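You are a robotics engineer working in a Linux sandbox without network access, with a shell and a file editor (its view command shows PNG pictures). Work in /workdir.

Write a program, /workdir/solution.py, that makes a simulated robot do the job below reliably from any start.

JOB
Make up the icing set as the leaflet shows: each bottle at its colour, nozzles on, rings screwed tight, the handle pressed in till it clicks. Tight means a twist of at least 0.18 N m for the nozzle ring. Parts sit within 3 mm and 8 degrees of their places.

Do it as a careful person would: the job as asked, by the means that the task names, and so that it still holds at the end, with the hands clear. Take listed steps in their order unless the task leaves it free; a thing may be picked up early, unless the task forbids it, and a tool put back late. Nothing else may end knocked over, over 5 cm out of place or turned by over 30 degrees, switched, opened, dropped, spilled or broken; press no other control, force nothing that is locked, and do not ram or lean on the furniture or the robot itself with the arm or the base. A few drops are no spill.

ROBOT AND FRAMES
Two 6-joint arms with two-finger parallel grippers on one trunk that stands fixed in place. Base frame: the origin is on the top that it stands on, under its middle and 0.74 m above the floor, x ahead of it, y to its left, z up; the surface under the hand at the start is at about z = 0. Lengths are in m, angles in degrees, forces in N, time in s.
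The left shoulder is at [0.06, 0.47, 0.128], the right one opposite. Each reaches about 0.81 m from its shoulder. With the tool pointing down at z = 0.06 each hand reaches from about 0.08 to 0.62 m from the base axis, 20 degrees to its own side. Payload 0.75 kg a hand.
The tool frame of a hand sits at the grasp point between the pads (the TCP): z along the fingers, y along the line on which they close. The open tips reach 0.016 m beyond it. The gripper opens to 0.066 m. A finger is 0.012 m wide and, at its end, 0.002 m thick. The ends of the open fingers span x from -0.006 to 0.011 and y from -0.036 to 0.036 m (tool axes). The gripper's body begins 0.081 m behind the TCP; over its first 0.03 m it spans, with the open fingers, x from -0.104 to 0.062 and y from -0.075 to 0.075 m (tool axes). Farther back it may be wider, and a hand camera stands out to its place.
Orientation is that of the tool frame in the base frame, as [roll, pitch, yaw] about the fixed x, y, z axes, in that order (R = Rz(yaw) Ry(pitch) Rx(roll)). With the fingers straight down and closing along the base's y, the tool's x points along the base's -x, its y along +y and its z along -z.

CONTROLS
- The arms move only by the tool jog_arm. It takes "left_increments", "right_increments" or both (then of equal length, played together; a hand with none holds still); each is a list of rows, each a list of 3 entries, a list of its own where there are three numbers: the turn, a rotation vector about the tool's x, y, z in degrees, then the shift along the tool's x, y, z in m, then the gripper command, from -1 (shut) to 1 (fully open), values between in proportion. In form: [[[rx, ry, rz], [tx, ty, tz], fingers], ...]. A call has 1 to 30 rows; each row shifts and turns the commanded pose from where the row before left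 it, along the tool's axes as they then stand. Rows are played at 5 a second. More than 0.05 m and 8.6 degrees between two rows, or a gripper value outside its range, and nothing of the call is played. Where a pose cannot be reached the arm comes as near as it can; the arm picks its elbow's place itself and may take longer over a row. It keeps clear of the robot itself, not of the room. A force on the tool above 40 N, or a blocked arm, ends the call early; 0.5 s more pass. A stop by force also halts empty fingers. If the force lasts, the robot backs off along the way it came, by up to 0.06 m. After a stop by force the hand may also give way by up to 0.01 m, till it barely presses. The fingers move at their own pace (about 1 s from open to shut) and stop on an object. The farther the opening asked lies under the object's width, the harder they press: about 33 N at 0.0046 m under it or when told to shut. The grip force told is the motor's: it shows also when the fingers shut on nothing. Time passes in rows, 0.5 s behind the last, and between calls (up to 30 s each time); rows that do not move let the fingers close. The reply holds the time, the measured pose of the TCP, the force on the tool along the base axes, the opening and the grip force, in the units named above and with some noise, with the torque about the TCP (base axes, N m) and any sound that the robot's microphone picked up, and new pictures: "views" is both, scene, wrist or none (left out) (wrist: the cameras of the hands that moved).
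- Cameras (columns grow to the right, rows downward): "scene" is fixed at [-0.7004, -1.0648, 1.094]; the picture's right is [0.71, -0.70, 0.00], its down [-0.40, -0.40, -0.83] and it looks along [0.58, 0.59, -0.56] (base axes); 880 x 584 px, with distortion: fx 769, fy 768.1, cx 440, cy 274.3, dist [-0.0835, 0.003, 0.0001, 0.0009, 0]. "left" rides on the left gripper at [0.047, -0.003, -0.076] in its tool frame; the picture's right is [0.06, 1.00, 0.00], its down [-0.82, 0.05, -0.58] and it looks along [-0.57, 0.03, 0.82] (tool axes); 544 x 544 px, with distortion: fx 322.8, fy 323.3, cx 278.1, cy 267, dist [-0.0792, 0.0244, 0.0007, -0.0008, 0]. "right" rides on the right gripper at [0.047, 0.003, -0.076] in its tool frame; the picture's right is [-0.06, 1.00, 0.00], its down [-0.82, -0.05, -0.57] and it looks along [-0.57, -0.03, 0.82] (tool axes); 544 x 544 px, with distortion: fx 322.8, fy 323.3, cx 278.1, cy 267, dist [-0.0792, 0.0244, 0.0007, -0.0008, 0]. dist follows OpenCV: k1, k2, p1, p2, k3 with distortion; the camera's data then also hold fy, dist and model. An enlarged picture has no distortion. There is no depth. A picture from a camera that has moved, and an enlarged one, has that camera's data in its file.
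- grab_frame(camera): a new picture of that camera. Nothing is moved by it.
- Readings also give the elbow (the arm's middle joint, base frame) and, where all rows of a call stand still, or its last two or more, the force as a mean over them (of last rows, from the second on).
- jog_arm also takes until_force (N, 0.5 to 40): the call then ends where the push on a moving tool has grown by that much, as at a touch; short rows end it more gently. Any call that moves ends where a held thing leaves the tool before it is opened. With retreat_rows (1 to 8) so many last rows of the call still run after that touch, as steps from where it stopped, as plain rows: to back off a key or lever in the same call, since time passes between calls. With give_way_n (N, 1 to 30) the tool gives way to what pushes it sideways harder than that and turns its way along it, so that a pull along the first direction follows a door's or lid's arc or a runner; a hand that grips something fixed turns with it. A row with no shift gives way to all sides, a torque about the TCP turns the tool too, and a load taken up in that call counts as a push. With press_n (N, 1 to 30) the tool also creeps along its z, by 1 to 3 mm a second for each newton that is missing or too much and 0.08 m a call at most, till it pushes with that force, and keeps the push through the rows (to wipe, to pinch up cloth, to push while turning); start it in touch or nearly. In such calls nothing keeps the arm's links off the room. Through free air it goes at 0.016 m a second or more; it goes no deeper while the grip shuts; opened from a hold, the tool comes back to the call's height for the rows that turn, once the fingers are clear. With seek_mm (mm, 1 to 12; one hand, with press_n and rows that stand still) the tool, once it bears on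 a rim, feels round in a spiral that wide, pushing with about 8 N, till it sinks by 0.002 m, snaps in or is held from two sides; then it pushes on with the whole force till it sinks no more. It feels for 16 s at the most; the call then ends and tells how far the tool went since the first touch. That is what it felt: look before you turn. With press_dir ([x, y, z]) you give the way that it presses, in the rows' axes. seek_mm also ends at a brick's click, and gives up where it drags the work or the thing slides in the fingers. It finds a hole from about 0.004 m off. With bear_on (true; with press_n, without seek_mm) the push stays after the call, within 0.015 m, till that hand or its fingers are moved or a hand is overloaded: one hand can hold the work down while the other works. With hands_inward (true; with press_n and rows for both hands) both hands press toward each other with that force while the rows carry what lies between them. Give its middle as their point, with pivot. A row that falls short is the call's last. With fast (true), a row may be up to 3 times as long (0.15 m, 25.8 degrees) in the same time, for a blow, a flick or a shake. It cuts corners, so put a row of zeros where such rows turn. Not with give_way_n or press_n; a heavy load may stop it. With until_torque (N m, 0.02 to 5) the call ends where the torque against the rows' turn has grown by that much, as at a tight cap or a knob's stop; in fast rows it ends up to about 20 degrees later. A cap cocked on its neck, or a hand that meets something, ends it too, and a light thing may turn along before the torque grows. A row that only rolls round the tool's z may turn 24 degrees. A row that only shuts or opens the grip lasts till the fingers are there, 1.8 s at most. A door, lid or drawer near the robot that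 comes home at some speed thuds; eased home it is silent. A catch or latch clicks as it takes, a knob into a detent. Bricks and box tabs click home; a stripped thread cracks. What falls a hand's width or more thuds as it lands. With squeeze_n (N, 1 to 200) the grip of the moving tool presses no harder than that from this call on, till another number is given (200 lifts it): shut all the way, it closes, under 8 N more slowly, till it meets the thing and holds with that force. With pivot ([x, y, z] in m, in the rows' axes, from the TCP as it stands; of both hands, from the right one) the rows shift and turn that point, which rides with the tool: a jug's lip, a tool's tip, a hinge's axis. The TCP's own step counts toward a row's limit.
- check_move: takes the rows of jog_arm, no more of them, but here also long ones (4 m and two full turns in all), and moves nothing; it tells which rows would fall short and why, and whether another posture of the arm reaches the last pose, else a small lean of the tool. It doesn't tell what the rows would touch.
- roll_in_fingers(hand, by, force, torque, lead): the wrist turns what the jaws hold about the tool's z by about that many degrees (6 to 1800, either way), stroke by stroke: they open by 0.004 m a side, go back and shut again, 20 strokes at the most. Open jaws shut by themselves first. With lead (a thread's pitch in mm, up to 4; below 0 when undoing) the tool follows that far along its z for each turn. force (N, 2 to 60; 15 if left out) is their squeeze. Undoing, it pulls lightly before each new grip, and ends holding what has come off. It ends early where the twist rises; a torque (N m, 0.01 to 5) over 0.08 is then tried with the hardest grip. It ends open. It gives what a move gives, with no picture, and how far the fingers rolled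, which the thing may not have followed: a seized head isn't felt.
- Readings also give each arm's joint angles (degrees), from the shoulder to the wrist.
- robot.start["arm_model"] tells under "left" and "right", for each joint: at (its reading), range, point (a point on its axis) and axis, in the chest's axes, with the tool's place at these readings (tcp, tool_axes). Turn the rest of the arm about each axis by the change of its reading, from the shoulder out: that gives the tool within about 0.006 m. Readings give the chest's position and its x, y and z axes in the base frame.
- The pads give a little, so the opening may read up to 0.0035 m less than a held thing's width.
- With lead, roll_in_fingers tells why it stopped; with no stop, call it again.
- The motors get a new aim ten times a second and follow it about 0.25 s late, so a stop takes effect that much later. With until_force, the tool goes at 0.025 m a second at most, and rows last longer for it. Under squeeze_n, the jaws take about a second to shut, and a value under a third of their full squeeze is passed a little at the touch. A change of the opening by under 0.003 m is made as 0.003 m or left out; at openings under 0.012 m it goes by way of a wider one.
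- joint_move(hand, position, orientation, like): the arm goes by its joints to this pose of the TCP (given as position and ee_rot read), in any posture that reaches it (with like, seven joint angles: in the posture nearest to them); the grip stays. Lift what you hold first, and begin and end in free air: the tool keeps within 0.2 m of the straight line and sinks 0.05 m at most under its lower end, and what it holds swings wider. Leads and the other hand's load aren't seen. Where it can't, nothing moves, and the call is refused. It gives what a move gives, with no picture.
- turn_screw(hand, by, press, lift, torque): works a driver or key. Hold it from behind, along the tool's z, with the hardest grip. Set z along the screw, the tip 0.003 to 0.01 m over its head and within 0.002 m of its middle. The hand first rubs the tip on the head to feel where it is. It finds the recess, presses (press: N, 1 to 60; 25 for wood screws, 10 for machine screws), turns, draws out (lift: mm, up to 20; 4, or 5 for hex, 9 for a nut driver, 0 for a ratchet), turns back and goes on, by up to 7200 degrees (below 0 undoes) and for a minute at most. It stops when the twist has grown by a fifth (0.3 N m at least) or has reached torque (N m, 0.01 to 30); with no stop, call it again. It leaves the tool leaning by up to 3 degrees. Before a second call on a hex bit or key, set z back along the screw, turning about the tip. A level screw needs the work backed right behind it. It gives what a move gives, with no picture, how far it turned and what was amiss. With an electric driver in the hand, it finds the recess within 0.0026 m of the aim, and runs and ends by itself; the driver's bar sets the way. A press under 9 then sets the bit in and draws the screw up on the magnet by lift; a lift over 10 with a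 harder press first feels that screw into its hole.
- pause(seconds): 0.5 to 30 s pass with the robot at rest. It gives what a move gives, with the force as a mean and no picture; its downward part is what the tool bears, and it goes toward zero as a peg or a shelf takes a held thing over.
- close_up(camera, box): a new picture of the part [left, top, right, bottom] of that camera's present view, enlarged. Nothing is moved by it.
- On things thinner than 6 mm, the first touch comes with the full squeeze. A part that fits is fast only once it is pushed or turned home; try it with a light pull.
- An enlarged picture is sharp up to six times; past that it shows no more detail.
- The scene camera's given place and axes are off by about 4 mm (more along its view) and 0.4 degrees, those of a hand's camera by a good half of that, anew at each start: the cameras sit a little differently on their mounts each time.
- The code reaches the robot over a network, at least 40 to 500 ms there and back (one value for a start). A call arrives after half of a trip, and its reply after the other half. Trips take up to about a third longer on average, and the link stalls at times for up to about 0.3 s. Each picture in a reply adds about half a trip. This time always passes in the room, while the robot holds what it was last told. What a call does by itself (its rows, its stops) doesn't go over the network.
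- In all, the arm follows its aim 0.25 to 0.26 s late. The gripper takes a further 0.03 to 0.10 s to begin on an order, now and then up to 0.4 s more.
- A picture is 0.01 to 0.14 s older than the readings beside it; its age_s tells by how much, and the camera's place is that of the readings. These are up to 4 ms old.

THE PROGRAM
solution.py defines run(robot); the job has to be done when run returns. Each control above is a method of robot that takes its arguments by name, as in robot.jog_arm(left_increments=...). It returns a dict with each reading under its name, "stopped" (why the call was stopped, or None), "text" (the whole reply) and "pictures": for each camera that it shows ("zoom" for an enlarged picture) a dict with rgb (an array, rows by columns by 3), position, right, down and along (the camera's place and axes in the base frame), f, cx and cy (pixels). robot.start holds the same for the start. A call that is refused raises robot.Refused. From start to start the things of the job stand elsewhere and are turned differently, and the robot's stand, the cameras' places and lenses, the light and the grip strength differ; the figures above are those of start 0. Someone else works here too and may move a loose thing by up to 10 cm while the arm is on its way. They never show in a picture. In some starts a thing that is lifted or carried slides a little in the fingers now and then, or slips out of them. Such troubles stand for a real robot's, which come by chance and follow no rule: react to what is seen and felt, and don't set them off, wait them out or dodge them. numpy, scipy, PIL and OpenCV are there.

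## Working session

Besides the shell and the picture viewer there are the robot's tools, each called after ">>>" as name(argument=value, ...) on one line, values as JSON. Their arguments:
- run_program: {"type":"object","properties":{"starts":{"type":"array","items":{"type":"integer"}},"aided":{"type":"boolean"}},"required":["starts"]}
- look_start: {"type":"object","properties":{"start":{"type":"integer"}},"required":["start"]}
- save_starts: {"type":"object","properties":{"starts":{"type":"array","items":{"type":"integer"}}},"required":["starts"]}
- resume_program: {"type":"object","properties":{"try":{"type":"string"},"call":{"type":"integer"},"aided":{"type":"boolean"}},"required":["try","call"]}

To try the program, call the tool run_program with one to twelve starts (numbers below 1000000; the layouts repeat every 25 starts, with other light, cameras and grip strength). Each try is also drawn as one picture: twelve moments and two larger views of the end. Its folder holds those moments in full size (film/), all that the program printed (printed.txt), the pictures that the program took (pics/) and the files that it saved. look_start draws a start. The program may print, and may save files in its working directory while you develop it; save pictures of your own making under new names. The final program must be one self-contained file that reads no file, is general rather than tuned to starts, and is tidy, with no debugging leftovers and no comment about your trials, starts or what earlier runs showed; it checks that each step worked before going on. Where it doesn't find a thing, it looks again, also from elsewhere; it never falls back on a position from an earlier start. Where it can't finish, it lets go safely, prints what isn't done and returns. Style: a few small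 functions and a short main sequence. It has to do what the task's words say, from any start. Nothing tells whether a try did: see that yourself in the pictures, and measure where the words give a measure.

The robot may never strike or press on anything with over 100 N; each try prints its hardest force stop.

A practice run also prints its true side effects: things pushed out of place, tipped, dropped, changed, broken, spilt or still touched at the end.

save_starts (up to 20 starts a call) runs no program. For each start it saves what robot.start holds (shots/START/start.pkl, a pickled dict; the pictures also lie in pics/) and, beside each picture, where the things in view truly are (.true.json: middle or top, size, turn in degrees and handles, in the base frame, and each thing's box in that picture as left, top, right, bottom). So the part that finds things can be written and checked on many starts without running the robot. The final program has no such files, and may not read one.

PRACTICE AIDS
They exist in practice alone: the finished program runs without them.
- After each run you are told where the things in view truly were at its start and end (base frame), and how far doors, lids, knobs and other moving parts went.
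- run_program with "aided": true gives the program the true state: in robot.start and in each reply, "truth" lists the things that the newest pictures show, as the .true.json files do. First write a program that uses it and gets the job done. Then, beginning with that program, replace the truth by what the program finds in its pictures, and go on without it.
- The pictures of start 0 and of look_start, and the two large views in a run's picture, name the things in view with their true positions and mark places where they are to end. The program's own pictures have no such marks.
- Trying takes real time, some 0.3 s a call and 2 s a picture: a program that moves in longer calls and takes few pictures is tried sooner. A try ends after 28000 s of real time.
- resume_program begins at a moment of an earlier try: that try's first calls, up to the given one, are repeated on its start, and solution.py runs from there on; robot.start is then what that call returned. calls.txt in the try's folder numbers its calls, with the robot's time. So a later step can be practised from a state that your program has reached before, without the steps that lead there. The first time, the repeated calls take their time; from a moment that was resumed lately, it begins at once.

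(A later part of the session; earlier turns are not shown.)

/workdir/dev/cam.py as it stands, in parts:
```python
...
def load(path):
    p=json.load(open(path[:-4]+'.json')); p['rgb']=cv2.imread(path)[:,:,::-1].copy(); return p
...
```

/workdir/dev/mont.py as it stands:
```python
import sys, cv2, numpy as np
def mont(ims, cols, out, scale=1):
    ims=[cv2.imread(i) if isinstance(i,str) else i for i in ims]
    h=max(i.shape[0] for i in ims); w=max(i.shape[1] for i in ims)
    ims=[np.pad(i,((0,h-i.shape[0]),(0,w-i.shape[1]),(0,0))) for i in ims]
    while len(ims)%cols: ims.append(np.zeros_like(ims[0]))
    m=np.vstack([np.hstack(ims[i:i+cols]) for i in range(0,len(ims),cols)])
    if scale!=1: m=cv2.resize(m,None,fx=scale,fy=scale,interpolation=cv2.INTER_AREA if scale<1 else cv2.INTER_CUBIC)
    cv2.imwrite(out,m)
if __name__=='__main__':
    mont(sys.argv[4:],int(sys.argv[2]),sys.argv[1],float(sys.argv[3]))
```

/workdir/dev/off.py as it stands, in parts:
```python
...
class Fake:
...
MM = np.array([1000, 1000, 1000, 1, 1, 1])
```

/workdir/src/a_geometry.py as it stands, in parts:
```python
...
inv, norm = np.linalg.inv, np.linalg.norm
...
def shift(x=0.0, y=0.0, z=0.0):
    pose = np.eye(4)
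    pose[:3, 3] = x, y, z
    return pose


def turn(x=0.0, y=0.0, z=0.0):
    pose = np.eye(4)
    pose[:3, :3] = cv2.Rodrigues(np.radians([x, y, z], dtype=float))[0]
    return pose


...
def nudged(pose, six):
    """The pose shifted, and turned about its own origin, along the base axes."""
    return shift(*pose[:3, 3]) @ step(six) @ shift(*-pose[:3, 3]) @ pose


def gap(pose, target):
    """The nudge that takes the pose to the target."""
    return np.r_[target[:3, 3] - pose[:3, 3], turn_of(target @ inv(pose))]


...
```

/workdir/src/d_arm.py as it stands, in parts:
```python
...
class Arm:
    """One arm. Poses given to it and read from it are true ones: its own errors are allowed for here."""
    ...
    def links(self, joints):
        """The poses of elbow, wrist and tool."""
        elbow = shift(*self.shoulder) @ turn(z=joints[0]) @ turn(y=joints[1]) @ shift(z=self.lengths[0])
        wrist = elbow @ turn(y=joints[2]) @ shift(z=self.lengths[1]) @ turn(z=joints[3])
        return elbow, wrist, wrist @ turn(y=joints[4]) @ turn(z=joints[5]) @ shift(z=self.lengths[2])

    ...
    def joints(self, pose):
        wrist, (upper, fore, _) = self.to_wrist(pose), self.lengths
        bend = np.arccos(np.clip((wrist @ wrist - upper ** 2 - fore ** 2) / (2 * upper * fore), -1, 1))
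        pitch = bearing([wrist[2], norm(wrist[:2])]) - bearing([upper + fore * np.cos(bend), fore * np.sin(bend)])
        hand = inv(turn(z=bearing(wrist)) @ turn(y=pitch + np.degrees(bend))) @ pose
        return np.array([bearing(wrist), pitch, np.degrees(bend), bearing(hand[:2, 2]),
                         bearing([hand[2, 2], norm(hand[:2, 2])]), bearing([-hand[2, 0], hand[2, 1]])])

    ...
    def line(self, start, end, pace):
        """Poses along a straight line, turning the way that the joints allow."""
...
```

```bash
cd /workdir && cat src/h_handling.py dev/rec.py dev/build.sh dev/n.sh
```

```text
# ---------------------------------------------------------------- taking and placing

IN_FINGERS = np.array([0.002, 0.0005, 0.002, 0.5, 3, 0.5])
IN_SEAT = np.array([0.001, 0.001, 0.002, 2, 2, 2])


def measure(bench, arm, part, slack):
    """Look at a part that is under the hand and note its pose."""
    view, others = arm.look(), bench.things(part)
    pose, quality = max((fit([view], part.shape, guess, slack, others)
                         for guess in (part.pose, view.search(part.shape, [part.pose], 16, others))), key=lambda found: found[1])
    note(" measure", part, quality, gap(part.pose, pose) * MM, truth_near(part))
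    if quality < 0.5:
        raise Trouble(f"the {part} is not where it should be")
    part.pose = pose


def look_in_hand(arm):
    """Measure how the part sits in the fingers, where it may have slid or swung. Gives the picture."""
    view, shape, pads = arm.look(), arm.part.shape, arm.pose @ shift(z=arm.part.shape.grip.depth)
    was = arm.pose @ arm.held
    guesses = [shift(z=-slide) @ pads @ turn(y=swing) @ inv(pads) @ was
               for slide, swing in product(np.arange(-0.004, shape.radius, 0.002), range(-12, 13, 4))]
    pose, quality = max((fit([view], shape, guess, IN_FINGERS, frame=pads) for guess in (was, view.search(shape, guesses, 4))),
                        key=lambda found: found[1])
    note(" in hand", quality, gap(arm.held, inv(arm.pose) @ pose) * MM, arm.width * 1000, truth_near(Thing(shape, pose)))
    if quality < 0.4 or arm.width < 0.008:
        raise Trouble(f"the {arm.part} has slipped")
    arm.part.pose, arm.held = pose, inv(arm.pose) @ pose
    return view


def hover(bench, arm, part, hold):
    """Bring the open hand over the part."""
    tool = part.pose @ hold
    bench.make_way(arm)
    arm.opening = min(part.shape.grip.width + 0.03, OPEN)
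    travel(arm, arm.within_reach(shift(z=apply(part.pose, part.shape.corners)[:, 2].max() + 0.035 - tool[2, 3]) @ tool), bench.things())


def close_on(arm, part, force):
    arm.grip(0, squeeze_n=force)
    note(" width", arm.width * 1000, arm.reply[arm.side + "_gripper_force"])
    if not -0.005 < arm.width - part.shape.grip.width < 0.002:
        raise Trouble(f"the fingers missed the {part}")


def take(bench, part, plan):
    arm, grip = plan.arm, part.shape.grip
    note("TAKE", part, arm.side, plan.lean, plan.merit)
    hover(bench, arm, part, plan.hold)
    measure(bench, arm, part, RESTING)
    arm.opening = min(grip.width + 0.02, OPEN)
    arm.settle(part.pose @ plan.hold, stages=(0.03, 0.012, 0.004))
    close_on(arm, part, grip.force)
    arm.part, arm.held = part, inv(arm.pose) @ part.pose
    for each in bench.arms:
        each.heard = ""
    arm.held[1, 3] -= apply(arm.held, [0, 0, grip.height])[1]
    arm.rise(0.055)
    look_in_hand(arm)


def carry(bench, plan, goal, height):
    """Bring the held part over the goal. Gives the turn about its axis with which it best goes there."""
    arm, others = plan.arm, bench.things(plan.arm.part)
    spin = best_hold(arm, goal, arm.part.shape.grip, plan.lean, others)[1] @ inv(plan.hold)
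    travel(arm, arm.within_reach(shift(z=height) @ goal @ spin @ inv(arm.held)), others)
    return spin


def lower(arm, goal):
    """Lower the held part till it bears on something. Gives how far above the goal it then is."""
    tool = goal @ inv(arm.held)
    for push in (0.002, 0.006, 0.01):
        arm.move(shift(z=-push) @ tool, 0.005)
        note(" lower", gap(arm.pose, tool) * MM, arm.reply[arm.side + "_wrist_force"])
        if arm.pose[2, 3] < tool[2, 3] + 0.0015:
            break
    look_in_hand(arm)
    return arm.part.pose[2, 3] - goal[2, 3]


def insert(bench, plan, seat):
    """Put the held part into its seat on the caddy."""
    arm, shape = plan.arm, plan.arm.part.shape
    seat = seat @ carry(bench, plan, bench.caddy.pose @ seat, shape.entry + 0.035)
    for _ in range(3):
        bench.check_caddy(look_in_hand(arm))
        goal = bench.caddy.pose @ seat
        arm.settle(shift(z=shape.entry + 0.005) @ goal @ inv(arm.held), arm.held[:3, 3])
        look_in_hand(arm)
        if norm(gap(arm.part.pose, goal)[:2]) > 0.0015:
            arm.settle(shift(z=shape.entry + 0.003) @ goal @ inv(arm.held), arm.held[:3, 3], ())
        if lower(arm, goal) < 0.6 * shape.entry:
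            return
        arm.rise(shape.entry + 0.035)
    raise Trouble(f"the {arm.part} does not go into its seat")


def let_go(arm):
    arm.part = None
    arm.grip(arm.width + 0.018)
    arm.rise(0.075)


def screw_tight(bench, ring):
    """Turn the ring stroke by stroke till it is down on the nozzle and takes the twist."""
    arm, holds = plan_stroke(bench.arms, ring, [thing for thing in bench.things() if norm((thing.middle - ring.middle)[:2]) > 0.02])
    note("SCREW", arm.side, len(holds), angle(holds[0][:3, 2], np.array([0, 0, -1])))
    hover(bench, arm, ring, holds[0])
    upright, stages = ring.pose, (0.02, 0.008, 0.003)
    for _ in range(250 // len(holds) + 2):
        measure(bench, arm, ring, IN_SEAT)
        ring.pose = shift(*gap(upright, ring.pose)[:3]) @ upright
        stroke = [shift(z=-0.0025 * 8 * i / 360) @ ring.pose @ hold for i, hold in enumerate(holds)]
        arm.settle(stroke[0], stages=stages)
        close_on(arm, ring, 200)
        twist = wind(arm, stroke, ring)
        arm.grip(0.05)
        if twist > TWIST:
            arm.rise(0.06)
            measure(bench, arm, ring, IN_SEAT)
            note("ring at", ring.pose[2, 3] * 1000)
            ring.fast, bench.seated[ring] = True, inv(bench.caddy.pose) @ ring.pose
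            return
        done = np.argmin([norm(gap(arm.goal, pose)[3:]) for pose in stroke])
        arm.play([shift(z=arm.goal[2, 3] - pose[2, 3]) @ pose for pose in stroke[done::-1] + stroke[:1]])
        stages = ()
    raise Trouble("a ring does not come tight")


TWIST = 0.34


def wind(arm, stroke, ring):
    """Turn the ring through the stroke; where it resists, go on in small steps. Gives the twist that it took."""
    with suppress(Stopped):
        arm.play(stroke[:-2], until_torque=0.08)
        note(" free", arm.twist(), gap(arm.pose, arm.goal) * MM, arm.width * 1000)
        return 0
    for _ in range(7):
        arm.move(ring.pose @ turn(z=-2.5) @ inv(ring.pose) @ arm.goal)
        twist = arm.twist()
        note(" twist", twist, gap(arm.pose, arm.goal) * MM, arm.width * 1000)
        if twist > TWIST:
            break
    return twist


def press_home(bench, handle):
    """Push on the handle's knob with shut fingers till it clicks."""
    arm = min(bench.arms, key=lambda arm: norm(arm.shoulder - handle.middle))
    hold = shift(z=2 * HANDLE.middle[2] + 0.02) @ turn(*-turn_of(handle.pose)) @ downward(bearing(handle.middle - arm.shoulder))
    hover(bench, arm, handle, hold)
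    measure(bench, arm, handle, IN_SEAT)
    top = apply(handle.pose, 2 * HANDLE.middle)
    arm.grip(0, squeeze_n=200)
    arm.settle(arm.within_reach(shift(*top) @ downward(bearing(top - arm.shoulder)) @ shift(z=-0.02), top), stages=(0.008, 0.003))
    with suppress(Stopped):
        for _ in range(20):
            if any("snap" in each.heard or "click" in each.heard for each in bench.arms):
                handle.fast = True
                break
            arm.trim += gap(arm.pose, arm.goal) * [1, 1, 0, 1, 1, 1] - [0, 0, 0.004, 0, 0, 0]
            arm.move(arm.goal)
            note(" press", gap(arm.pose, arm.goal) * MM, arm.trim * MM, arm.reply[arm.side + "_wrist_force"])
    arm.trim = np.zeros(6)
    arm.move(arm.goal)
    arm.rise(0.05)
    arm.grip(OPEN)
    measure(bench, arm, handle, IN_SEAT)
    if not handle.fast:
        raise Trouble("the handle does not click")


def spare_places(bench, part):
    """Poses in which the part could rest on free parts of the table, the most upright first."""
    spots = sorted(product((0.2, 0.28, 0.36, 0.44), np.arange(-0.5, 0.51, 0.05)), key=lambda spot: abs(spot[1]))
    around = circle(1000 * part.shape.radius + 25, 10)[:, :3]
    around = np.r_[around, around * [0.5, 0.5, 1]]
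    spots = [spot for spot in spots if all(thing.distance(around + [*spot, 0]) > 0.015 for thing in bench.things(part))]
    return [shift(*spot, level) @ turn(z=by) @ turn(y=tilt) @ shift(z=-part.shape.spot)
            for tilt, level, _ in part.shape.rests[part.shape is HANDLE:2] for spot in spots for by in range(0, 360 if tilt else 90, 45)]


def set_down(bench, plan):
    """Put the held part on a free part of the table."""
    arm, part = plan.arm, plan.arm.part
    for goal in spare_places(bench, part):
        merit, hold = best_hold(arm, goal, part.shape.grip, plan.lean, bench.things(part))
        if merit > 0.002 and arm.allows(route(arm, goal @ hold, 0.2, 0.1)):
            note("SET DOWN", goal[:3, 3] * 1000, goal[2, 2])
            goal = goal @ carry(bench, plan, goal, 0.05)
            with suppress(Trouble):
                look_in_hand(arm)
            arm.settle(shift(z=0.005) @ goal @ inv(arm.held))
            lower(arm, goal)
            return


# ---------------------------------------------------------------- the job

def seat_next(bench, shape):
    """Fill the empty seat that is hardest to get at, and check that the part sits in it."""
    options = []
    for colour, seat in bench.open_seats(shape):
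        parts = [part for part in bench.parts(shape) if part.colour == colour]
        if not parts:
            raise Trouble(f"a {Thing(shape, colour=colour)} is not to be seen")
        side = min(bench.arms, key=lambda arm: norm(arm.shoulder - np.mean([part.middle for part in parts], 0)))
        options.append((norm((bench.caddy.pose @ seat)[:3, 3] - side.shoulder), seat, parts))
    _, seat, parts = max(options, key=lambda option: option[0])
    plan, part = max(((plan_move(bench.arms, part, bench.caddy.pose @ seat, bench.things(part)), part) for part in parts),
                     key=lambda option: option[0].merit)
    if not plan.arm:
        raise Trouble(f"there is no way to take the {part}")
    bench.plan = plan
    take(bench, part, plan)
    bench.doubtful = part, seat
    insert(bench, plan, seat)
    let_go(plan.arm)
    measure(bench, plan.arm, part, IN_SEAT)
    note(" placed", gap(bench.caddy.pose @ seat, part.pose)[:3] * 1000)
    if not in_place(part.pose, bench.caddy.pose @ seat):
        raise Trouble(f"the {part} does not sit right")
    bench.doubtful = None
    bench.loose.remove(part)
    bench.seated[part] = inv(bench.caddy.pose) @ shift(*gap(bench.caddy.pose @ seat, part.pose)[:2]) @ bench.caddy.pose @ seat
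    bench.place_caddy(bench.caddy.pose)


def recover(bench):
    """After a step has failed: put down what is held, get clear, and see how things stand."""
    for arm in bench.arms:
        if arm.part and arm.width > 0.008:
            with suppress(Trouble):
                set_down(bench, bench.plan)
        if not np.allclose(arm.goal, arm.rest):
            with suppress(Stopped):
                arm.goal, arm.trim = arm.pose, np.zeros(6)
                let_go(arm)
        arm.opening = OPEN
    bench.make_way()
    if bench.doubtful:
        bench.seated.update([bench.doubtful])
    bench.doubtful = None
    bench.survey()


def steps_left(bench):
    """What is still to do, in the leaflet's order: (words, function, what it works on)."""
    steps = []
    for shape, words, fasten in ((BOTTLE, "", None), (NOZZLE, "", None), (RING, "screw a ring tight", screw_tight),
                                 (HANDLE, "press the handle home", press_home)):
        steps += [(f"put a {Thing(shape, colour=colour)} in its place", seat_next, shape) for colour, _ in bench.open_seats(shape)]
        steps += [(words, fasten, part) for part in bench.seated if fasten and part.shape is shape and not part.fast]
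    return steps


def run(robot):
    bench, troubles = start_bench(robot), 0
    while steps_left(bench) and troubles < 5:
        _, action, subject = steps_left(bench)[0]
        save_state(bench, "")
        try:
            action(bench, subject)
        except Trouble as trouble:
            troubles += 1
            note("TROUBLE", trouble); print(len(_R.log) - 1, trouble)
            recover(bench)
    bench.make_way()
    print("Not done:", [words for words, _, _ in steps_left(bench)])
    for arm in bench.arms: arm.opening = OPEN
    bench.survey()


# ======== dev recorder
import pickle, time as _time, traceback
class _Rec:
    def __init__(s, robot):
        s._r = robot; s.start = robot.start; s.Refused = robot.Refused; s.log = [('start', {}, s._strip(robot.start))]
    def _strip(s, r):
        return {k: ({c: {a: b for a, b in p.items() if a != 'rgb'} for c, p in v.items()} if k == 'pictures' else v) for k, v in r.items()}
    def __getattr__(s, name):
        def call(**kw):
            try: r = getattr(s._r, name)(**kw)
            except s.Refused as e:
                s.log.append((name, kw, str(e))); raise
            s.log.append((name, kw, s._strip(r))); return r
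        return call
_run = run
_NOTES = []
def note(*a):
    np.set_printoptions(precision=1, suppress=True, linewidth=200)
    _NOTES.append(f"[{len(_R.log)-1+OFFSET}] " + " ".join(f"{x:.3g}" if isinstance(x, float) else str(x) for x in a))
def run(robot):
    global _R
    _R = _Rec(robot); t = _time.time()
    try: _run(_R)
    finally:
        pickle.dump(_R.log, open('log.pkl', 'wb')); open('notes.txt', 'w').write("\n".join(_NOTES) + "\n")
        print('real', round(_time.time() - t), 'cpu', round(_time.process_time()))
MM = np.array([1000, 1000, 1000, 1, 1, 1]); SQUEEZE = 20
class _P(pickle.Pickler):
    def persistent_id(s, o):
        if isinstance(o, Shape): return [k for k, v in globals().items() if v is o][0]
        if o is _R: return '_R'
        if isinstance(o, type) and o.__name__ in ('Bench', 'Arm', 'Thing', 'Plan'): return o.__name__
class _U(pickle.Unpickler):
    def persistent_load(s, k): return globals()[k]
def save_state(b, name):
    _R.pause(seconds=.5); _P(open(f'state{len(_R.log)-1+OFFSET}.pkl', 'wb')).dump(b); note('STATE', name, 'cpu', round(_time.process_time()), 'sim', _R.log[-1][2]['time_s'] // 1)
def start_bench(robot):
    if OFFSET: return _U(open(f'/workdir/runs/{RESUME}/state{OFFSET}.pkl', 'rb')).load()
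    b = Bench(robot); b.get_bearings(); return b
def true_of(word):
    for _, _, r in reversed(_R.log):
        if isinstance(r, dict) and r.get('truth'): return [(t['centre'], t['yaw'], t['tilt'], t['foot_top_z']) for t in r['truth'] if word in t['name'] and t['centre'][2] > .03]
def said(r):
    return ' | '.join(l for l in r['text'].split('\n') if not l.startswith(('left', 'right', 'chest')))[:700]
def replay(b, run, n):
    for name, kw, r in pickle.load(open(f'/workdir/runs/{run}/log.pkl', 'rb'))[1:n + 1]:
        for a in b.arms:
            for t, d, g in kw.get(a.side + '_increments', []): a.aim = a.aim @ shift(*d) @ turn(*t); a.opening = (g + 1) / 2 * OPEN
    for a in b.arms: a.goal = a.pose; a.trim = gap(a.reading_for(a.goal), a.aim)
def truth_near(part):
    r = _R.log[-1][2]; word = {'bottle': 'bottle', 'nozzle': 'star', 'ring': 'ring', 'handle': 'caddy handle'}[part.shape.name]
    T = [t for t in r.get('truth', []) if word in t['name']]
    if not T: return ''
    t = min(T, key=lambda t: norm(t['centre'] - part.middle))
    return 'true-est %s tilt %s/%.0f yaw %s z %s' % ((t['centre'] - part.middle) * 1000, t['tilt'], angle(part.pose[:3, 2], np.array([0, 0, 1])), t['yaw'], t['centre'][2])
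#!/bin/bash
# build.sh [try call]: src parts + recorder -> solution.py  (try, call: resume from that saved state)
cd /workdir; cat src/*.py $X dev/rec.py > solution.py; echo "RESUME, OFFSET = '$1', ${2:-0}" >> solution.py; python3 -m py_compile solution.py
#!/bin/bash
# n.sh run from to [grep -v pattern]
awk -v a=$2 -v b=$3 '{n=substr($1,2)+0} n>=a && n<=b' /workdir/runs/$1/notes.txt | grep -v "${4:-zzzz}" | cut -c1-${W:-170}
```

```bash
cd /workdir && dev/n.sh 020_start3 60 130; echo ......; dev/n.sh 020_start3 205 250
```

```text
[60]  measure blue bottle 0.889 [ 0.2  0.6  0.5  0.4 -0.1  0.1] true-est [ 2.5  0.9 -1.6] tilt 0/0 yaw -53.0 z 0.049
[61]    settle 0.03 [-2.8 -1.4 -4.7] [-0.3  0.5  0. ]
[62]    settle 0.012 [-2.  -1.2 -0.9] [-0.4  0.6 -0. ]
[63]    settle 0.004 [1.1 0.3 0.7] [ 0.5 -0.3 -0.1]
[64]    settle 0 [ 1.  -0.3 -1.3] [ 0.1 -0.1 -0.1]
[65]    settle 0 [ 0.6 -0.9  0.4] [-0.1  0.1 -0.2]
[66]    settle 0 [ 0.5 -0.1  1.2] [-0.1  0.1 -0.2]
[67]  width 44.4 17.2
[69]  in hand 0.824 [ 0.1 -0.1  1.9  0.1  0.4 -0.1] 44.7 true-est [2.3 0.3 0.2] tilt 2/2 yaw -53.0 z 0.107
[70]   travel 0.026 0.025 0 0
[72]  in hand 0.82 [-0.3  0.2 -0.2 -0.  -0.1 -0.1] 44.7 true-est [2.8 0.9 0.4] tilt 0/0 yaw -11.0 z 0.136
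[72]  caddy 0.986 141 [-0.   0.4  0.   0.   0.  -0.1]
[73]    settle 0.018 [-0.7 -1.2 -3.2] [-0.5  0.1 -0.1]
[74]    settle 0.008 [-0.8  0.2 -1.4] [-0.2 -0.   0. ]
[75]    settle 0.003 [-2.   0.4  0.7] [-0.   0.1  0.1]
[76]    settle 0 [0.3 0.4 1.4] [ 0.4 -0.1  0.1]
[77]  in hand 0.852 [-0.1 -0.1 -0.2  0.1 -0.  -0.1] 44.7 true-est [ 2.6  1.3 -0.3] tilt 0/0 yaw -11.0 z 0.093
[78]  lower [-0.1 -0.9  0.3  0.1  0.1 -0. ] [1.4, 3.3, 9.3]
[79]  in hand 0.758 [ 0.6 -0.  -0.1 -0.   0.2 -0. ] 44.7 true-est [ 2.3  0.9 -0.4] tilt 0/0 yaw -11.0 z 0.061
[82]  measure blue bottle 0.891 [-0.1 -0.1  1.5  0.3 -0.2 -0.1] true-est [ 2.3  0.9 -0.4] tilt 0/0 yaw -11.0 z 0.061
[82]  placed [0.1 0.  1.4]
[83] STATE  cpu 21 sim 168
[84] TAKE pink bottle right 0 0.00875
[86]   travel 0.027 0.025 0.16 0
[88]  measure pink bottle 0.906 [-0.1 -0.1  1.1  0.1 -0.2 -0.3] true-est [ 2.4  0.5 -0.6] tilt 0/0 yaw 61.0 z 0.049
[89]    settle 0.03 [-0.2  1.1 -3.7] [-0.4  0.5  0.1]
[90]    settle 0.012 [-1.8 -0.6  0.3] [ 0.1 -0.1  0.1]
[91]    settle 0.004 [ 0.5  0.2 -0.3] [ 0.1 -0.1  0.1]
[92]    settle 0 [-0.3 -0.8  0.8] [-0.  -0.   0.1]
[93]    settle 0 [ 0.5 -0.5  2. ] [ 0.1 -0.1 -0.2]
[94]    settle 0 [ 0.8 -0.2  2. ] [ 0.1 -0.1 -0.2]
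[95]    settle 0 [3.2 1.4 1.8] [ 0.6 -0.8 -0. ]
[96]  width 44.4 17.8
[98]  in hand 0.811 [-0.1  0.1  1.5  0.   0.4  0.1] 44.4 true-est [2.5 1.2 0.5] tilt 1/1 yaw 61.0 z 0.11
[101]   travel 0.03 0.025 0.19 0
[103]  in hand 0.852 [-0.1  0.1 -0.1 -0.   0.1 -0.1] 44.4 true-est [2.8 0.5 0.6] tilt 1/0 yaw 79.0 z 0.139
[103]  caddy 0.948 115 [ 0.  -0.4  0.  -0.  -0.  -0.1]
[104]    settle 0.018 [-1.8 -0.2 -2.1] [0.2 0.4 0.3]
[105]    settle 0.008 [ 0.8  0.7 -0.6] [-0.  -0.1  0.3]
[106]    settle 0.003 [ 0.7 -0.8  0.1] [-0.2 -0.2  0. ]
[107]    settle 0 [ 0.7 -0.3 -1.1] [-0.  -0.2 -0.2]
[108]    settle 0 [ 0.9 -0.   2.3] [-0.1  0.1 -0.2]
[109]    settle 0 [1.3 1.9 2.5] [ 0.3  0.1 -0.2]
[110]    settle 0 [1.4 2.6 2.1] [0.6 0.  0. ]
[111]  in hand 0.82 [-0.2 -0.2 -0.1  0.  -0.2  0.1] 44.4 true-est [2.8 1.3 0.4] tilt 0/0 yaw 79.0 z 0.093
[112]    settle 0 [-0.   0.9  0.1] [-0.  -0.1  0.1]
[113]  lower [ -1.4  -4.6 -17.8  -1.9   0.2   0.3] [-2.1, -2.5, 20.0]
[114]  lower [ -1.3  -3.4 -12.1  -1.5   0.2   0.5] [-1.2, -6.6, 18.8]
[115]  lower [-1.3 -2.4 -7.3 -1.2  0.   0.3] [-2.1, -6.7, 18.4]
[116]  in hand 0.328 [ 0.7  0.5  0.8 -0.3  1.   0.1] 44.7 true-est [ 1.6 -6.7 12.9] tilt 25/1 yaw 79.0 z 0.081
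[116] TROUBLE the pink bottle has slipped
[117] SET DOWN [ 360. -150.    0.] 1
[124]   travel -0.00913 -0.0095 0.3 0
[126]  in hand 0.277 [ 0.7  1.  -0.  -0.1  1.  -0. ] 44.4 true-est [ 3.7 -6.5 12.5] tilt 25/1 yaw 90.0 z 0.126
[127]    settle 0.018 [-2.3 -2.5 -3.2] [-0.2  0.3  0. ]
[128]    settle 0.008 [-0.  -1.3 -0.9] [-0.1 -0.  -0. ]
[129]    settle 0.003 [0.6 0.  1.1] [-0.1 -0.  -0.1]
[130]    settle 0 [ 0.4 -0.1 -0.6] [-0.1 -0.  -0.1]
......
[206]   travel 0.027 0.025 0 0
[208]  measure green bottle 0.816 [ 0.3 -0.9  1.1 -0.1 -0.1  0.3] true-est [ 3.3  0.1 -0.9] tilt 0/0 yaw -74.0 z 0.049
[209]    settle 0.03 [-2.5  0.4 -5.1] [-0.1 -0.2 -0.2]
[210]    settle 0.012 [-1.  -0.4  1.3] [0.1 0.  0. ]
[211]    settle 0.004 [ 0.2 -0.5 -0.2] [0.2 0.  0.1]
[212]    settle 0 [-0.2  0.7 -0.6] [ 0.1  0.2 -0.1]
[213]  width 44.7 17.3
[215]  in hand 0.851 [-0.7  0.2  0.9 -0.2  0.   0.2] 44.4 true-est [ 2.6  0.4 -1.1] tilt 2/2 yaw -74.0 z 0.112
[224]   travel 0.03 0.025 0.22 0
[226]  in hand 0.775 [-0.1 -0.   0.3 -0.   0.2  0.2] 44.4 true-est [2.4 1.9 0.4] tilt 0/1 yaw 169.0 z 0.14
[226]  caddy 0.77 148 [ 0.1  0.2  0.1  0.   0.  -0.1]
[227]    settle 0.018 [-0.1  0.5 -2.9] [0.1 0.2 0.2]
[228]    settle 0.008 [-0.1  0.5 -2. ] [-0.   0.2  0.1]
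[229]    settle 0.003 [ 1.2  0.8 -0.1] [ 0.2 -0.1 -0.1]
[230]    settle 0 [ 1.1  0.6 -0.5] [ 0.  -0.2  0. ]
[231]    settle 0 [ 0.8 -0.7  1.7] [-0.1 -0.2  0. ]
[232]    settle 0 [ 1.1 -1.5  1.5] [-0.3 -0.3  0. ]
[233]    settle 0 [ 0.2 -2.1  1.4] [-0.5 -0.1  0.1]
[234]  in hand 0.79 [ 0.1  0.5 -0.1 -0.1 -0.1  0.2] 44.4 true-est [ 3.   1.5 -0.5] tilt 0/0 yaw 169.0 z 0.093
[235]    settle 0 [-1.4 -0.7 -0.7] [ 0.   0.3 -0.2]
[236]    settle 0 [-1.3  1.  -0.6] [0.3 0.2 0.2]
[237]    settle 0 [ 0.3 -1.4  0.4] [-0.2 -0.2  0.1]
[238]    settle 0 [-0.6  1.4  0.4] [ 0.4  0.  -0.1]
[239]  lower [ -2.3   0.  -10.    0.8   0.6  -0.4] [-2.0, 5.6, 17.3]
[240]  lower [-2.5 -1.3 -4.9  0.4  0.5 -0.2] [-1.6, 9.5, 17.4]
[241]  lower [-3.  -3.1  2.6 -0.1  0.3  0.1] [-3.1, 9.8, 15.4]
[242]  in hand 0.192 [10.9 -0.5 48.7  0.6  8.5 -0. ] 44.7 true-est [ 3.2  8.9 62.1] tilt 39/9 yaw 169.0 z 0.072
[242] TROUBLE the green bottle has slipped
[243] SET DOWN [360. 400.   0.] 1
[249]   travel -0.00907 -0.0095 0.3 0
```

View /workdir/start0/pics/000_scene.png

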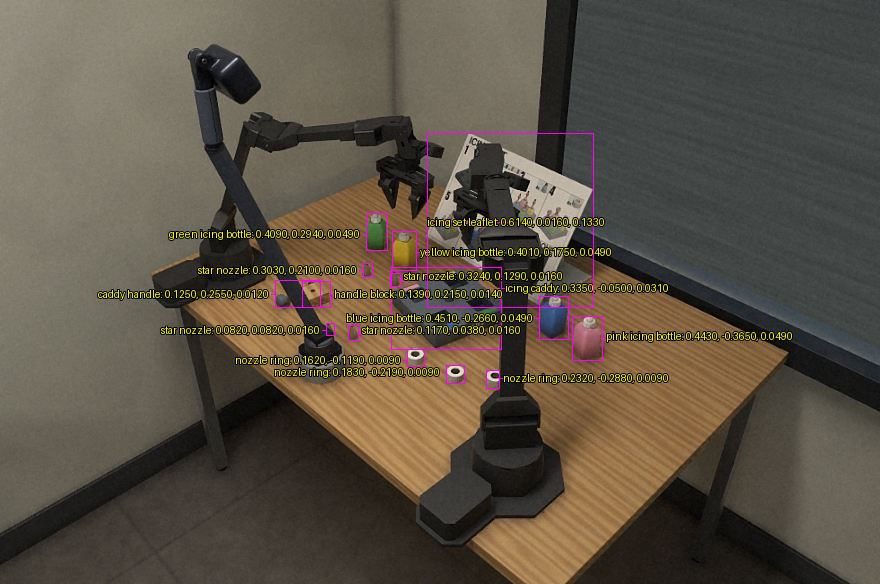

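```bash
cd /workdir && cat dev/off.py dev/lag.py; python3 - <<'E'
import pickle
L=pickle.load(open('runs/020_start3/log.pkl','rb'))
print(L[113][0],L[113][1]); print(L[113][2]['text'])
print({k:v for k,v in L[113][2].items() if k not in('text','truth')})
E
```

```text
"""offline helpers: exec src, replay runs"""
import glob, pickle, json, sys, os, time
sys.path.insert(0,'/workdir/dev')
for f in sorted(glob.glob('/workdir/src/*.py')): exec(compile(open(f).read(), f, 'exec'))
from mont import mont
np.set_printoptions(precision=1, suppress=True, linewidth=200)
def note(*a): print(*[f"{x:.3g}" if isinstance(x,float) else x for x in a])
def loadpic(path):
    p=json.load(open(path[:-4]+'.json')); p['rgb']=cv2.imread(path)[:,:,::-1].copy(); return p
def loadlog(run):
    log=pickle.load(open(f'/workdir/runs/{run}/log.pkl','rb'))
    files={}
    for f in sorted(glob.glob(f'/workdir/runs/{run}/pics/*.png'), key=lambda f:int(os.path.basename(f).split('_')[0])):
        files.setdefault(os.path.basename(f)[:-4].split('_')[1],[]).append(f)
    for name,kw,r in log:
        if isinstance(r,dict):
            for c,p in r.get('pictures',{}).items():
                p['file']=files[c].pop(0) if files.get(c) else None
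    return log
def withrgb(r):
    r=dict(r); r['pictures']={c:dict(p,rgb=cv2.imread(p['file'])[:,:,::-1].copy()) for c,p in r.get('pictures',{}).items()}; return r
class Fake:
    class Refused(Exception): pass
    def __init__(s,run): s.log=loadlog(run); s.start=withrgb(s.log[0][2]); s.next=None
    def grab_frame(s,camera): return withrgb(s.next)
def allviews(run, only=None):
    R=Fake(run); arms={k:Arm(R,k) for k in ('left','right')}; out=[]
    for i,(name,kw,r) in enumerate(R.log[1:],1):
        if not isinstance(r,dict): continue
        if name=='grab_frame' and kw['camera'] in arms:
            if only is not None and i not in only: continue
            R.next=r; v=arms[kw['camera']].look(); v.file=r['pictures'][kw['camera']]['file']; v.call=i; out.append(v)
        else:
            for a in arms.values():
                if a.side+'_position' in r: a.reply=r
    return R,arms,out
def truth(s):
    return json.load(open('/workdir/dev/truth.json'))[str(s%25)]
def draw(v,items,img=None,z=1,others=()):
    img=cv2.imread(v.file) if img is None else img
    if z!=1: img=cv2.resize(img,None,fx=z,fy=z,interpolation=cv2.INTER_CUBIC)
    for sh,pose,col in items:
        for p in v.outline(sh,pose,others)[1]:
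            q=np.int32(((p+.5)*z-.5).round()); cv2.circle(img,(int(q[0]),int(q[1])),0 if z<3 else 1,col,-1)
    return img
def calibrated(s):
    R,arms,V=allviews(f'010_start{s}'); P,E=pickle.load(open('/workdir/dev/cal2.pkl','rb'))[s]
    for k in arms: arms[k].errors=E[k]
    for v in V: v.pose=v.arm.camera(v.reading,v.arm.errors)
    c=[t for t in truth(s) if t['name']=='icing caddy'][0]; P0=shift(*c['centre'][:2])@turn(z=c['yaw'])
    return R,arms,V,P,P@inv(P0)
MM = np.array([1000, 1000, 1000, 1, 1, 1])
exec(open('/workdir/dev/off.py').read())
np.set_printoptions(precision=2)
img=np.full((900,1800,3),255,np.uint8)
for n,run in enumerate(sys.argv[1:]):
    R=Fake(run)
    for k in ('left','right'):
        a=Arm(R,k); aim=A0=a.reading; q=a.joints(aim); rows=[]; band=np.array([.15,.65,.42,.1,.2,.2]); sim=q.copy()
        for i,(name,kw,r) in enumerate(R.log[1:],1):
            if name=='jog_arm' and k+'_increments' in kw:
                if r['stopped']: break
                for t,d,g in kw[k+'_increments']:
                    aim=aim@shift(*d)@turn(*t); q=a.joints(aim); sim=np.clip(sim,q-band,q+band)
                a.reply=r; rows.append((i,(q-sim)/band,aim,a.joints(a.reading),a.reply[k+'_gripper_force']))
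        F=[r for r in rows if r[4]<3]
        lag=lambda x,r:a.joints(nudged(A0,x[:6]/MM)@inv(A0)@r[2])-r[3]
        f=lambda x:np.concatenate([lag(x,r)-x[6:12]*r[1] for r in F])
        s=least_squares(f,np.zeros(12),loss='soft_l1',f_scale=.1); x=s.x
        print(run,k[0],'E',x[:6].round(1),'to down',gap(A0,downward(0))[3:].round(1),'band',x[6:],'mad',np.median(abs(s.fun.reshape(-1,6)),0))
        if n==0:
            for r in rows:
                for j in range(6): cv2.circle(img,(int(150+300*j+100*r[1][j]+np.random.randn()*8),int((225 if k=='left' else 675)-lag(x,r)[j]*150)),2,(0,0,255) if r[4]>3 else (0,0,0),-1)
for y in (225,675): cv2.line(img,(0,y),(1800,y),(200,200,200))
cv2.imwrite('/tmp/m.png',cv2.resize(img,None,fx=.7,fy=.7,interpolation=cv2.INTER_AREA))
jog_arm {'right_increments': [[[0.002127577540604656, -0.000136167705110669, 0.011370610096833895], [1.5471412452082445e-05, -0.00017587417159140029, 0.004710501833728065], -1.0], [[0.002352540221668422, -0.0001317235718634267, 0.011274412257317583], [1.543087406656249e-05, -0.0001761792302379106, 0.004710469660478764], -1.0], [[0.0025744665795994722, -0.00012728929404970816, 0.011177126300591674], [1.5390348547777988e-05, -0.0001764532460296897, 0.004710439267207198], -1.0], [[0.00279338761214238, -0.00012286366555809986, 0.011078620612683238], [1.534981380168013e-05, -0.0001766966386532176, 0.004710410624585201], -1.0], [[0.0030093241533680464, -0.00011844574703895651, 0.01097877578166428], [1.530925011613074e-05, -0.00017690979047976785, 0.004710383706360191], -1.0], [[0.0032222878823303545, -0.00011403484158605195, 0.010877483701136097], [1.526863997968267e-05, -0.00017709305090571337, 0.004710358489024097], -1.0], [[0.00343228223445723, -0.00010963047382283538, 0.010774646783109944], [1.5227967929940661e-05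, -0.00017724674026678433, 0.004710334951513587], -1.0], [[3.028984492170255e-16, -5.1649577473209434e-17, -1.158636380387708e-15], [6.938893903907228e-18, 2.7755575615628914e-17, 0.0], -1.0]]}
time_s: 206.5
left_position: [0.2776, 0.4691, 0.2976]
left_ee_rot: [-179.3, 0.0, 179.8]
left_wrist_force: [-4.9, 0.0, -6.5]
left_torque: [0.07, -0.23, 0.01]
left_width: 0.066
left_gripper_force: 0.1
left_joint angles: [-0.4, -25.1, 0.0, 101.2, 0.7, 104.0, -0.4]
left_elbow: [-0.0141, 0.4689, 0.4249]
right_position: [0.1481, 0.0045, 0.0936]
right_ee_rot: [178.8, 1.2, -100.7]
right_wrist_force: [-2.1, -2.5, 20.0]
right_torque: [-0.44, -0.08, -0.04]
right_width: 0.0447
right_gripper_force: 18.9
right_joint angles: [79.0, 26.8, 0.0, 77.9, 1.3, 74.2, -0.7]
right_elbow: [0.0959, -0.2847, 0.3691]
right joints allow a turn about the tool's z of: [170.0, -170.0]
chest position: [-0.0002, 0.0001, 0.1279]
chest axes: [[1.0, 0.0, 0.0001], [0.0, 1.0, 0.0], [-0.0001, 0.0, 1.0]]
{'stopped': None, 'time_s': 206.5, 'left_position': [0.2776, 0.4691, 0.2976], 'left_ee_rot': [-179.3, 0.0, 179.8], 'left_wrist_force': [-4.9, 0.0, -6.5], 'left_torque': [0.07, -0.23, 0.01], 'left_width': 0.066, 'left_gripper_force': 0.1, 'left_joint angles': [-0.4, -25.1, 0.0, 101.2, 0.7, 104.0, -0.4], 'left_elbow': [-0.0141, 0.4689, 0.4249], 'right_position': [0.1481, 0.0045, 0.0936], 'right_ee_rot': [178.8, 1.2, -100.7], 'right_wrist_force': [-2.1, -2.5, 20.0], 'right_torque': [-0.44, -0.08, -0.04], 'right_width': 0.0447, 'right_gripper_force': 18.9, 'right_joint angles': [79.0, 26.8, 0.0, 77.9, 1.3, 74.2, -0.7], 'right_elbow': [0.0959, -0.2847, 0.3691], "right joints allow a turn about the tool's z of": [170.0, -170.0], 'chest position': [-0.0002, 0.0001, 0.1279], 'chest axes': [[1.0, 0.0, 0.0001], [0.0, 1.0, 0.0], [-0.0001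, 0.0, 1.0]], 'pictures': {}}
```

```bash
cd /workdir && time python3 dev/lag.py 020_start0 020_start3 020_start4 020_start5
```

```text
020_start0 l E [ 0.6  0.7  3.  -0.6 -0.2  0.2] to down [-0.8 -0.6  0.3] band [0.   0.42 0.26 0.08 0.23 0.18] mad [0.1  0.26 0.23 0.25 0.26 0.23]
020_start0 r E [ 0.1  1.1  4.3  0.5 -0.5 -0.1] to down [ 0.7 -0.5 -0.3] band [0.06 0.2  0.04 0.15 0.28 0.19] mad [0.11 0.34 0.26 0.12 0.17 0.17]
020_start3 l E [ 1.2  1.7  7.3 -0.7 -0.7 -0. ] to down [-0.9 -0.5  0.2] band [0.03 0.3  0.38 0.12 0.11 0.15] mad [0.22 0.4  0.42 0.13 0.34 0.22]
020_start3 r E [ 0.1 -0.1  4.6  0.7 -0.5 -0.1] to down [ 0.7 -0.6 -0.3] band [0.03 0.18 0.36 0.05 0.16 0.09] mad [0.12 0.33 0.36 0.18 0.21 0.16]
020_start4 l E [ 0.2 -1.4  2.3 -0.1 -0.6 -0. ] to down [-0.5 -0.7  0.2] band [0.05 0.25 0.22 0.11 0.16 0.23] mad [0.09 0.23 0.28 0.15 0.21 0.13]
020_start4 r E [-0.6  0.5  2.1  0.4 -0.1 -0. ] to down [ 0.8 -0.5 -0.2] band [0.06 0.27 0.31 0.11 0.21 0.14] mad [0.2  0.4  0.26 0.34 0.23 0.18]
020_start5 l E [ 1.5 -0.5  5.4 -0.5 -0.6  0.1] to down [-0.8 -0.6  0.3] band [0.07 0.45 0.27 0.13 0.31 0.21] mad [0.09 0.35 0.33 0.12 0.27 0.17]
020_start5 r E [-0.5 -0.6  0.8  0.2 -0.  -0.1] to down [ 0.7 -0.5 -0.3] band [0.1  0.41 0.27 0.17 0.15 0.13] mad [0.07 0.32 0.26 0.35 0.26 0.16]
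real	0m8.209s
user	0m8.236s
sys	0m0.081s
```

View /tmp/m.png

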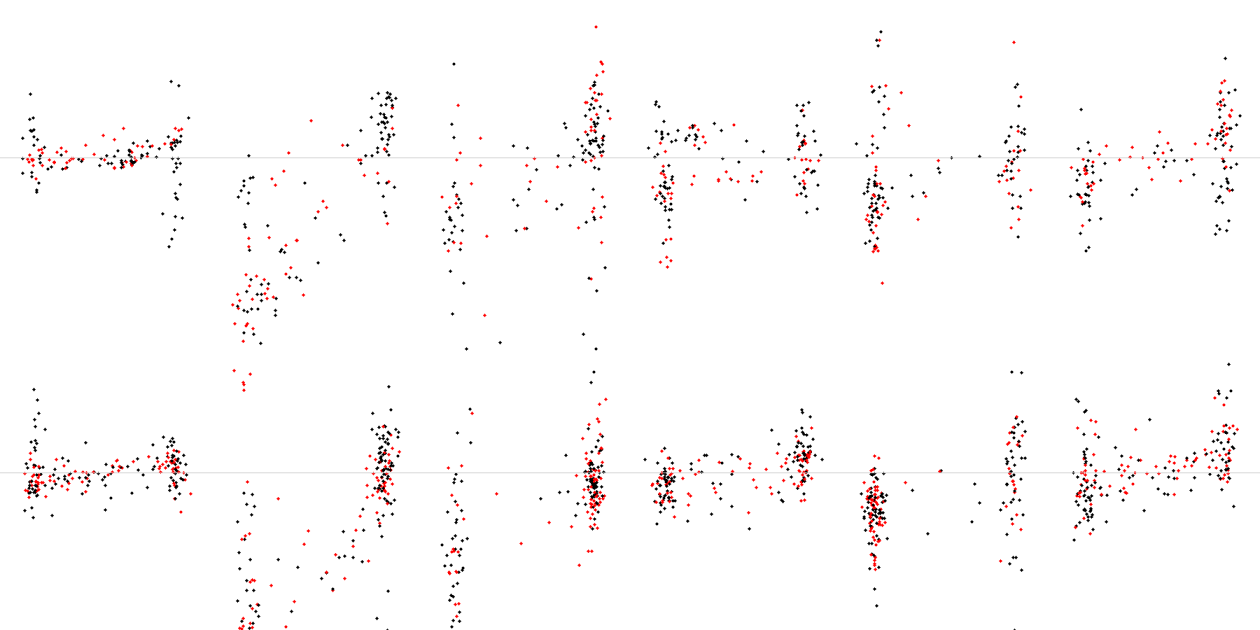

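```bash
cd /workdir && python3 -c "import matplotlib; print(matplotlib.__version__)"; cat > dev/lag2.py <<'E'
exec(open('/workdir/dev/off.py').read())
np.set_printoptions(precision=2)
def tau(a,r):
    q=a.joints(a.reading); T=a.links(q)[2]
    J=np.array([gap(T,a.links(q+d)[2])*[1,1,1,*[np.pi/180]*3]/np.radians(.01) for d in np.eye(6)*.01])
    return J@np.r_[r[a.side+'_wrist_force'],r[a.side+'_torque']]
def series(run,k):
    R=Fake(run); a=Arm(R,k); aim=a.reading; rows=[]
    for i,(name,kw,r) in enumerate(R.log[1:],1):
        if name=='joint_move' and kw['hand']==k:
            ro,pi,ya=kw['orientation']; aim=shift(*kw['position'])@turn(z=ya)@turn(y=pi)@turn(x=ro); a.reply=r; rows.append((i,aim,a.reading,-tau(a,r)))
        if name=='jog_arm' and k+'_increments' in kw:
            if r['stopped']: break
            for t,d,g in kw[k+'_increments']: aim=aim@shift(*d)@turn(*t)
            a.reply=r; rows.append((i,aim,a.reading,-tau(a,r)))
    return a,rows
if __name__=='__main__':
    a,rows=series(sys.argv[1],sys.argv[2])
    A0=rows[0][2]
    lag=lambda x:np.array([a.joints(nudged(A0,x[:6]/MM)@inv(A0)@r[1])-a.joints(r[2]) for r in rows])
    T=np.array([r[3] for r in rows])
    s=least_squares(lambda x:(lag(x)-T*x[6:]).ravel(),np.zeros(12),loss='soft_l1',f_scale=.1); print(s.x, 1/s.x[6:]); res=s.fun.reshape(-1,6); print(np.median(abs(res),0))
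    img=np.full((900,1500,3),255,np.uint8); L=lag(s.x)
    for j in range(6):
        y=75+150*j; cv2.line(img,(0,y),(1500,y),(200,200,200))
        for arr,c in((L,(0,0,0)),(res,(0,0,255))):
            cv2.polylines(img,[np.int32(np.c_[np.arange(len(rows))*1500/len(rows),y-arr[:,j]*60])],False,c)
    cv2.imwrite('/tmp/m.png',img)
E
python3 dev/lag2.py 020_start0 right
```

```text
[-0.63  0.8   1.61  0.4  -0.42 -0.07  0.06  0.02  0.01  0.49 -0.04  2.21] [ 16.5   60.18 105.86   2.03 -26.99   0.45]
[0.1  0.36 0.26 0.16 0.27 0.16]Traceback (most recent call last):
  File "<string>", line 1, in <module>
    import matplotlib; print(matplotlib.__version__)
    ^^^^^^^^^^^^^^^^^
ModuleNotFoundError: No module named 'matplotlib'
```

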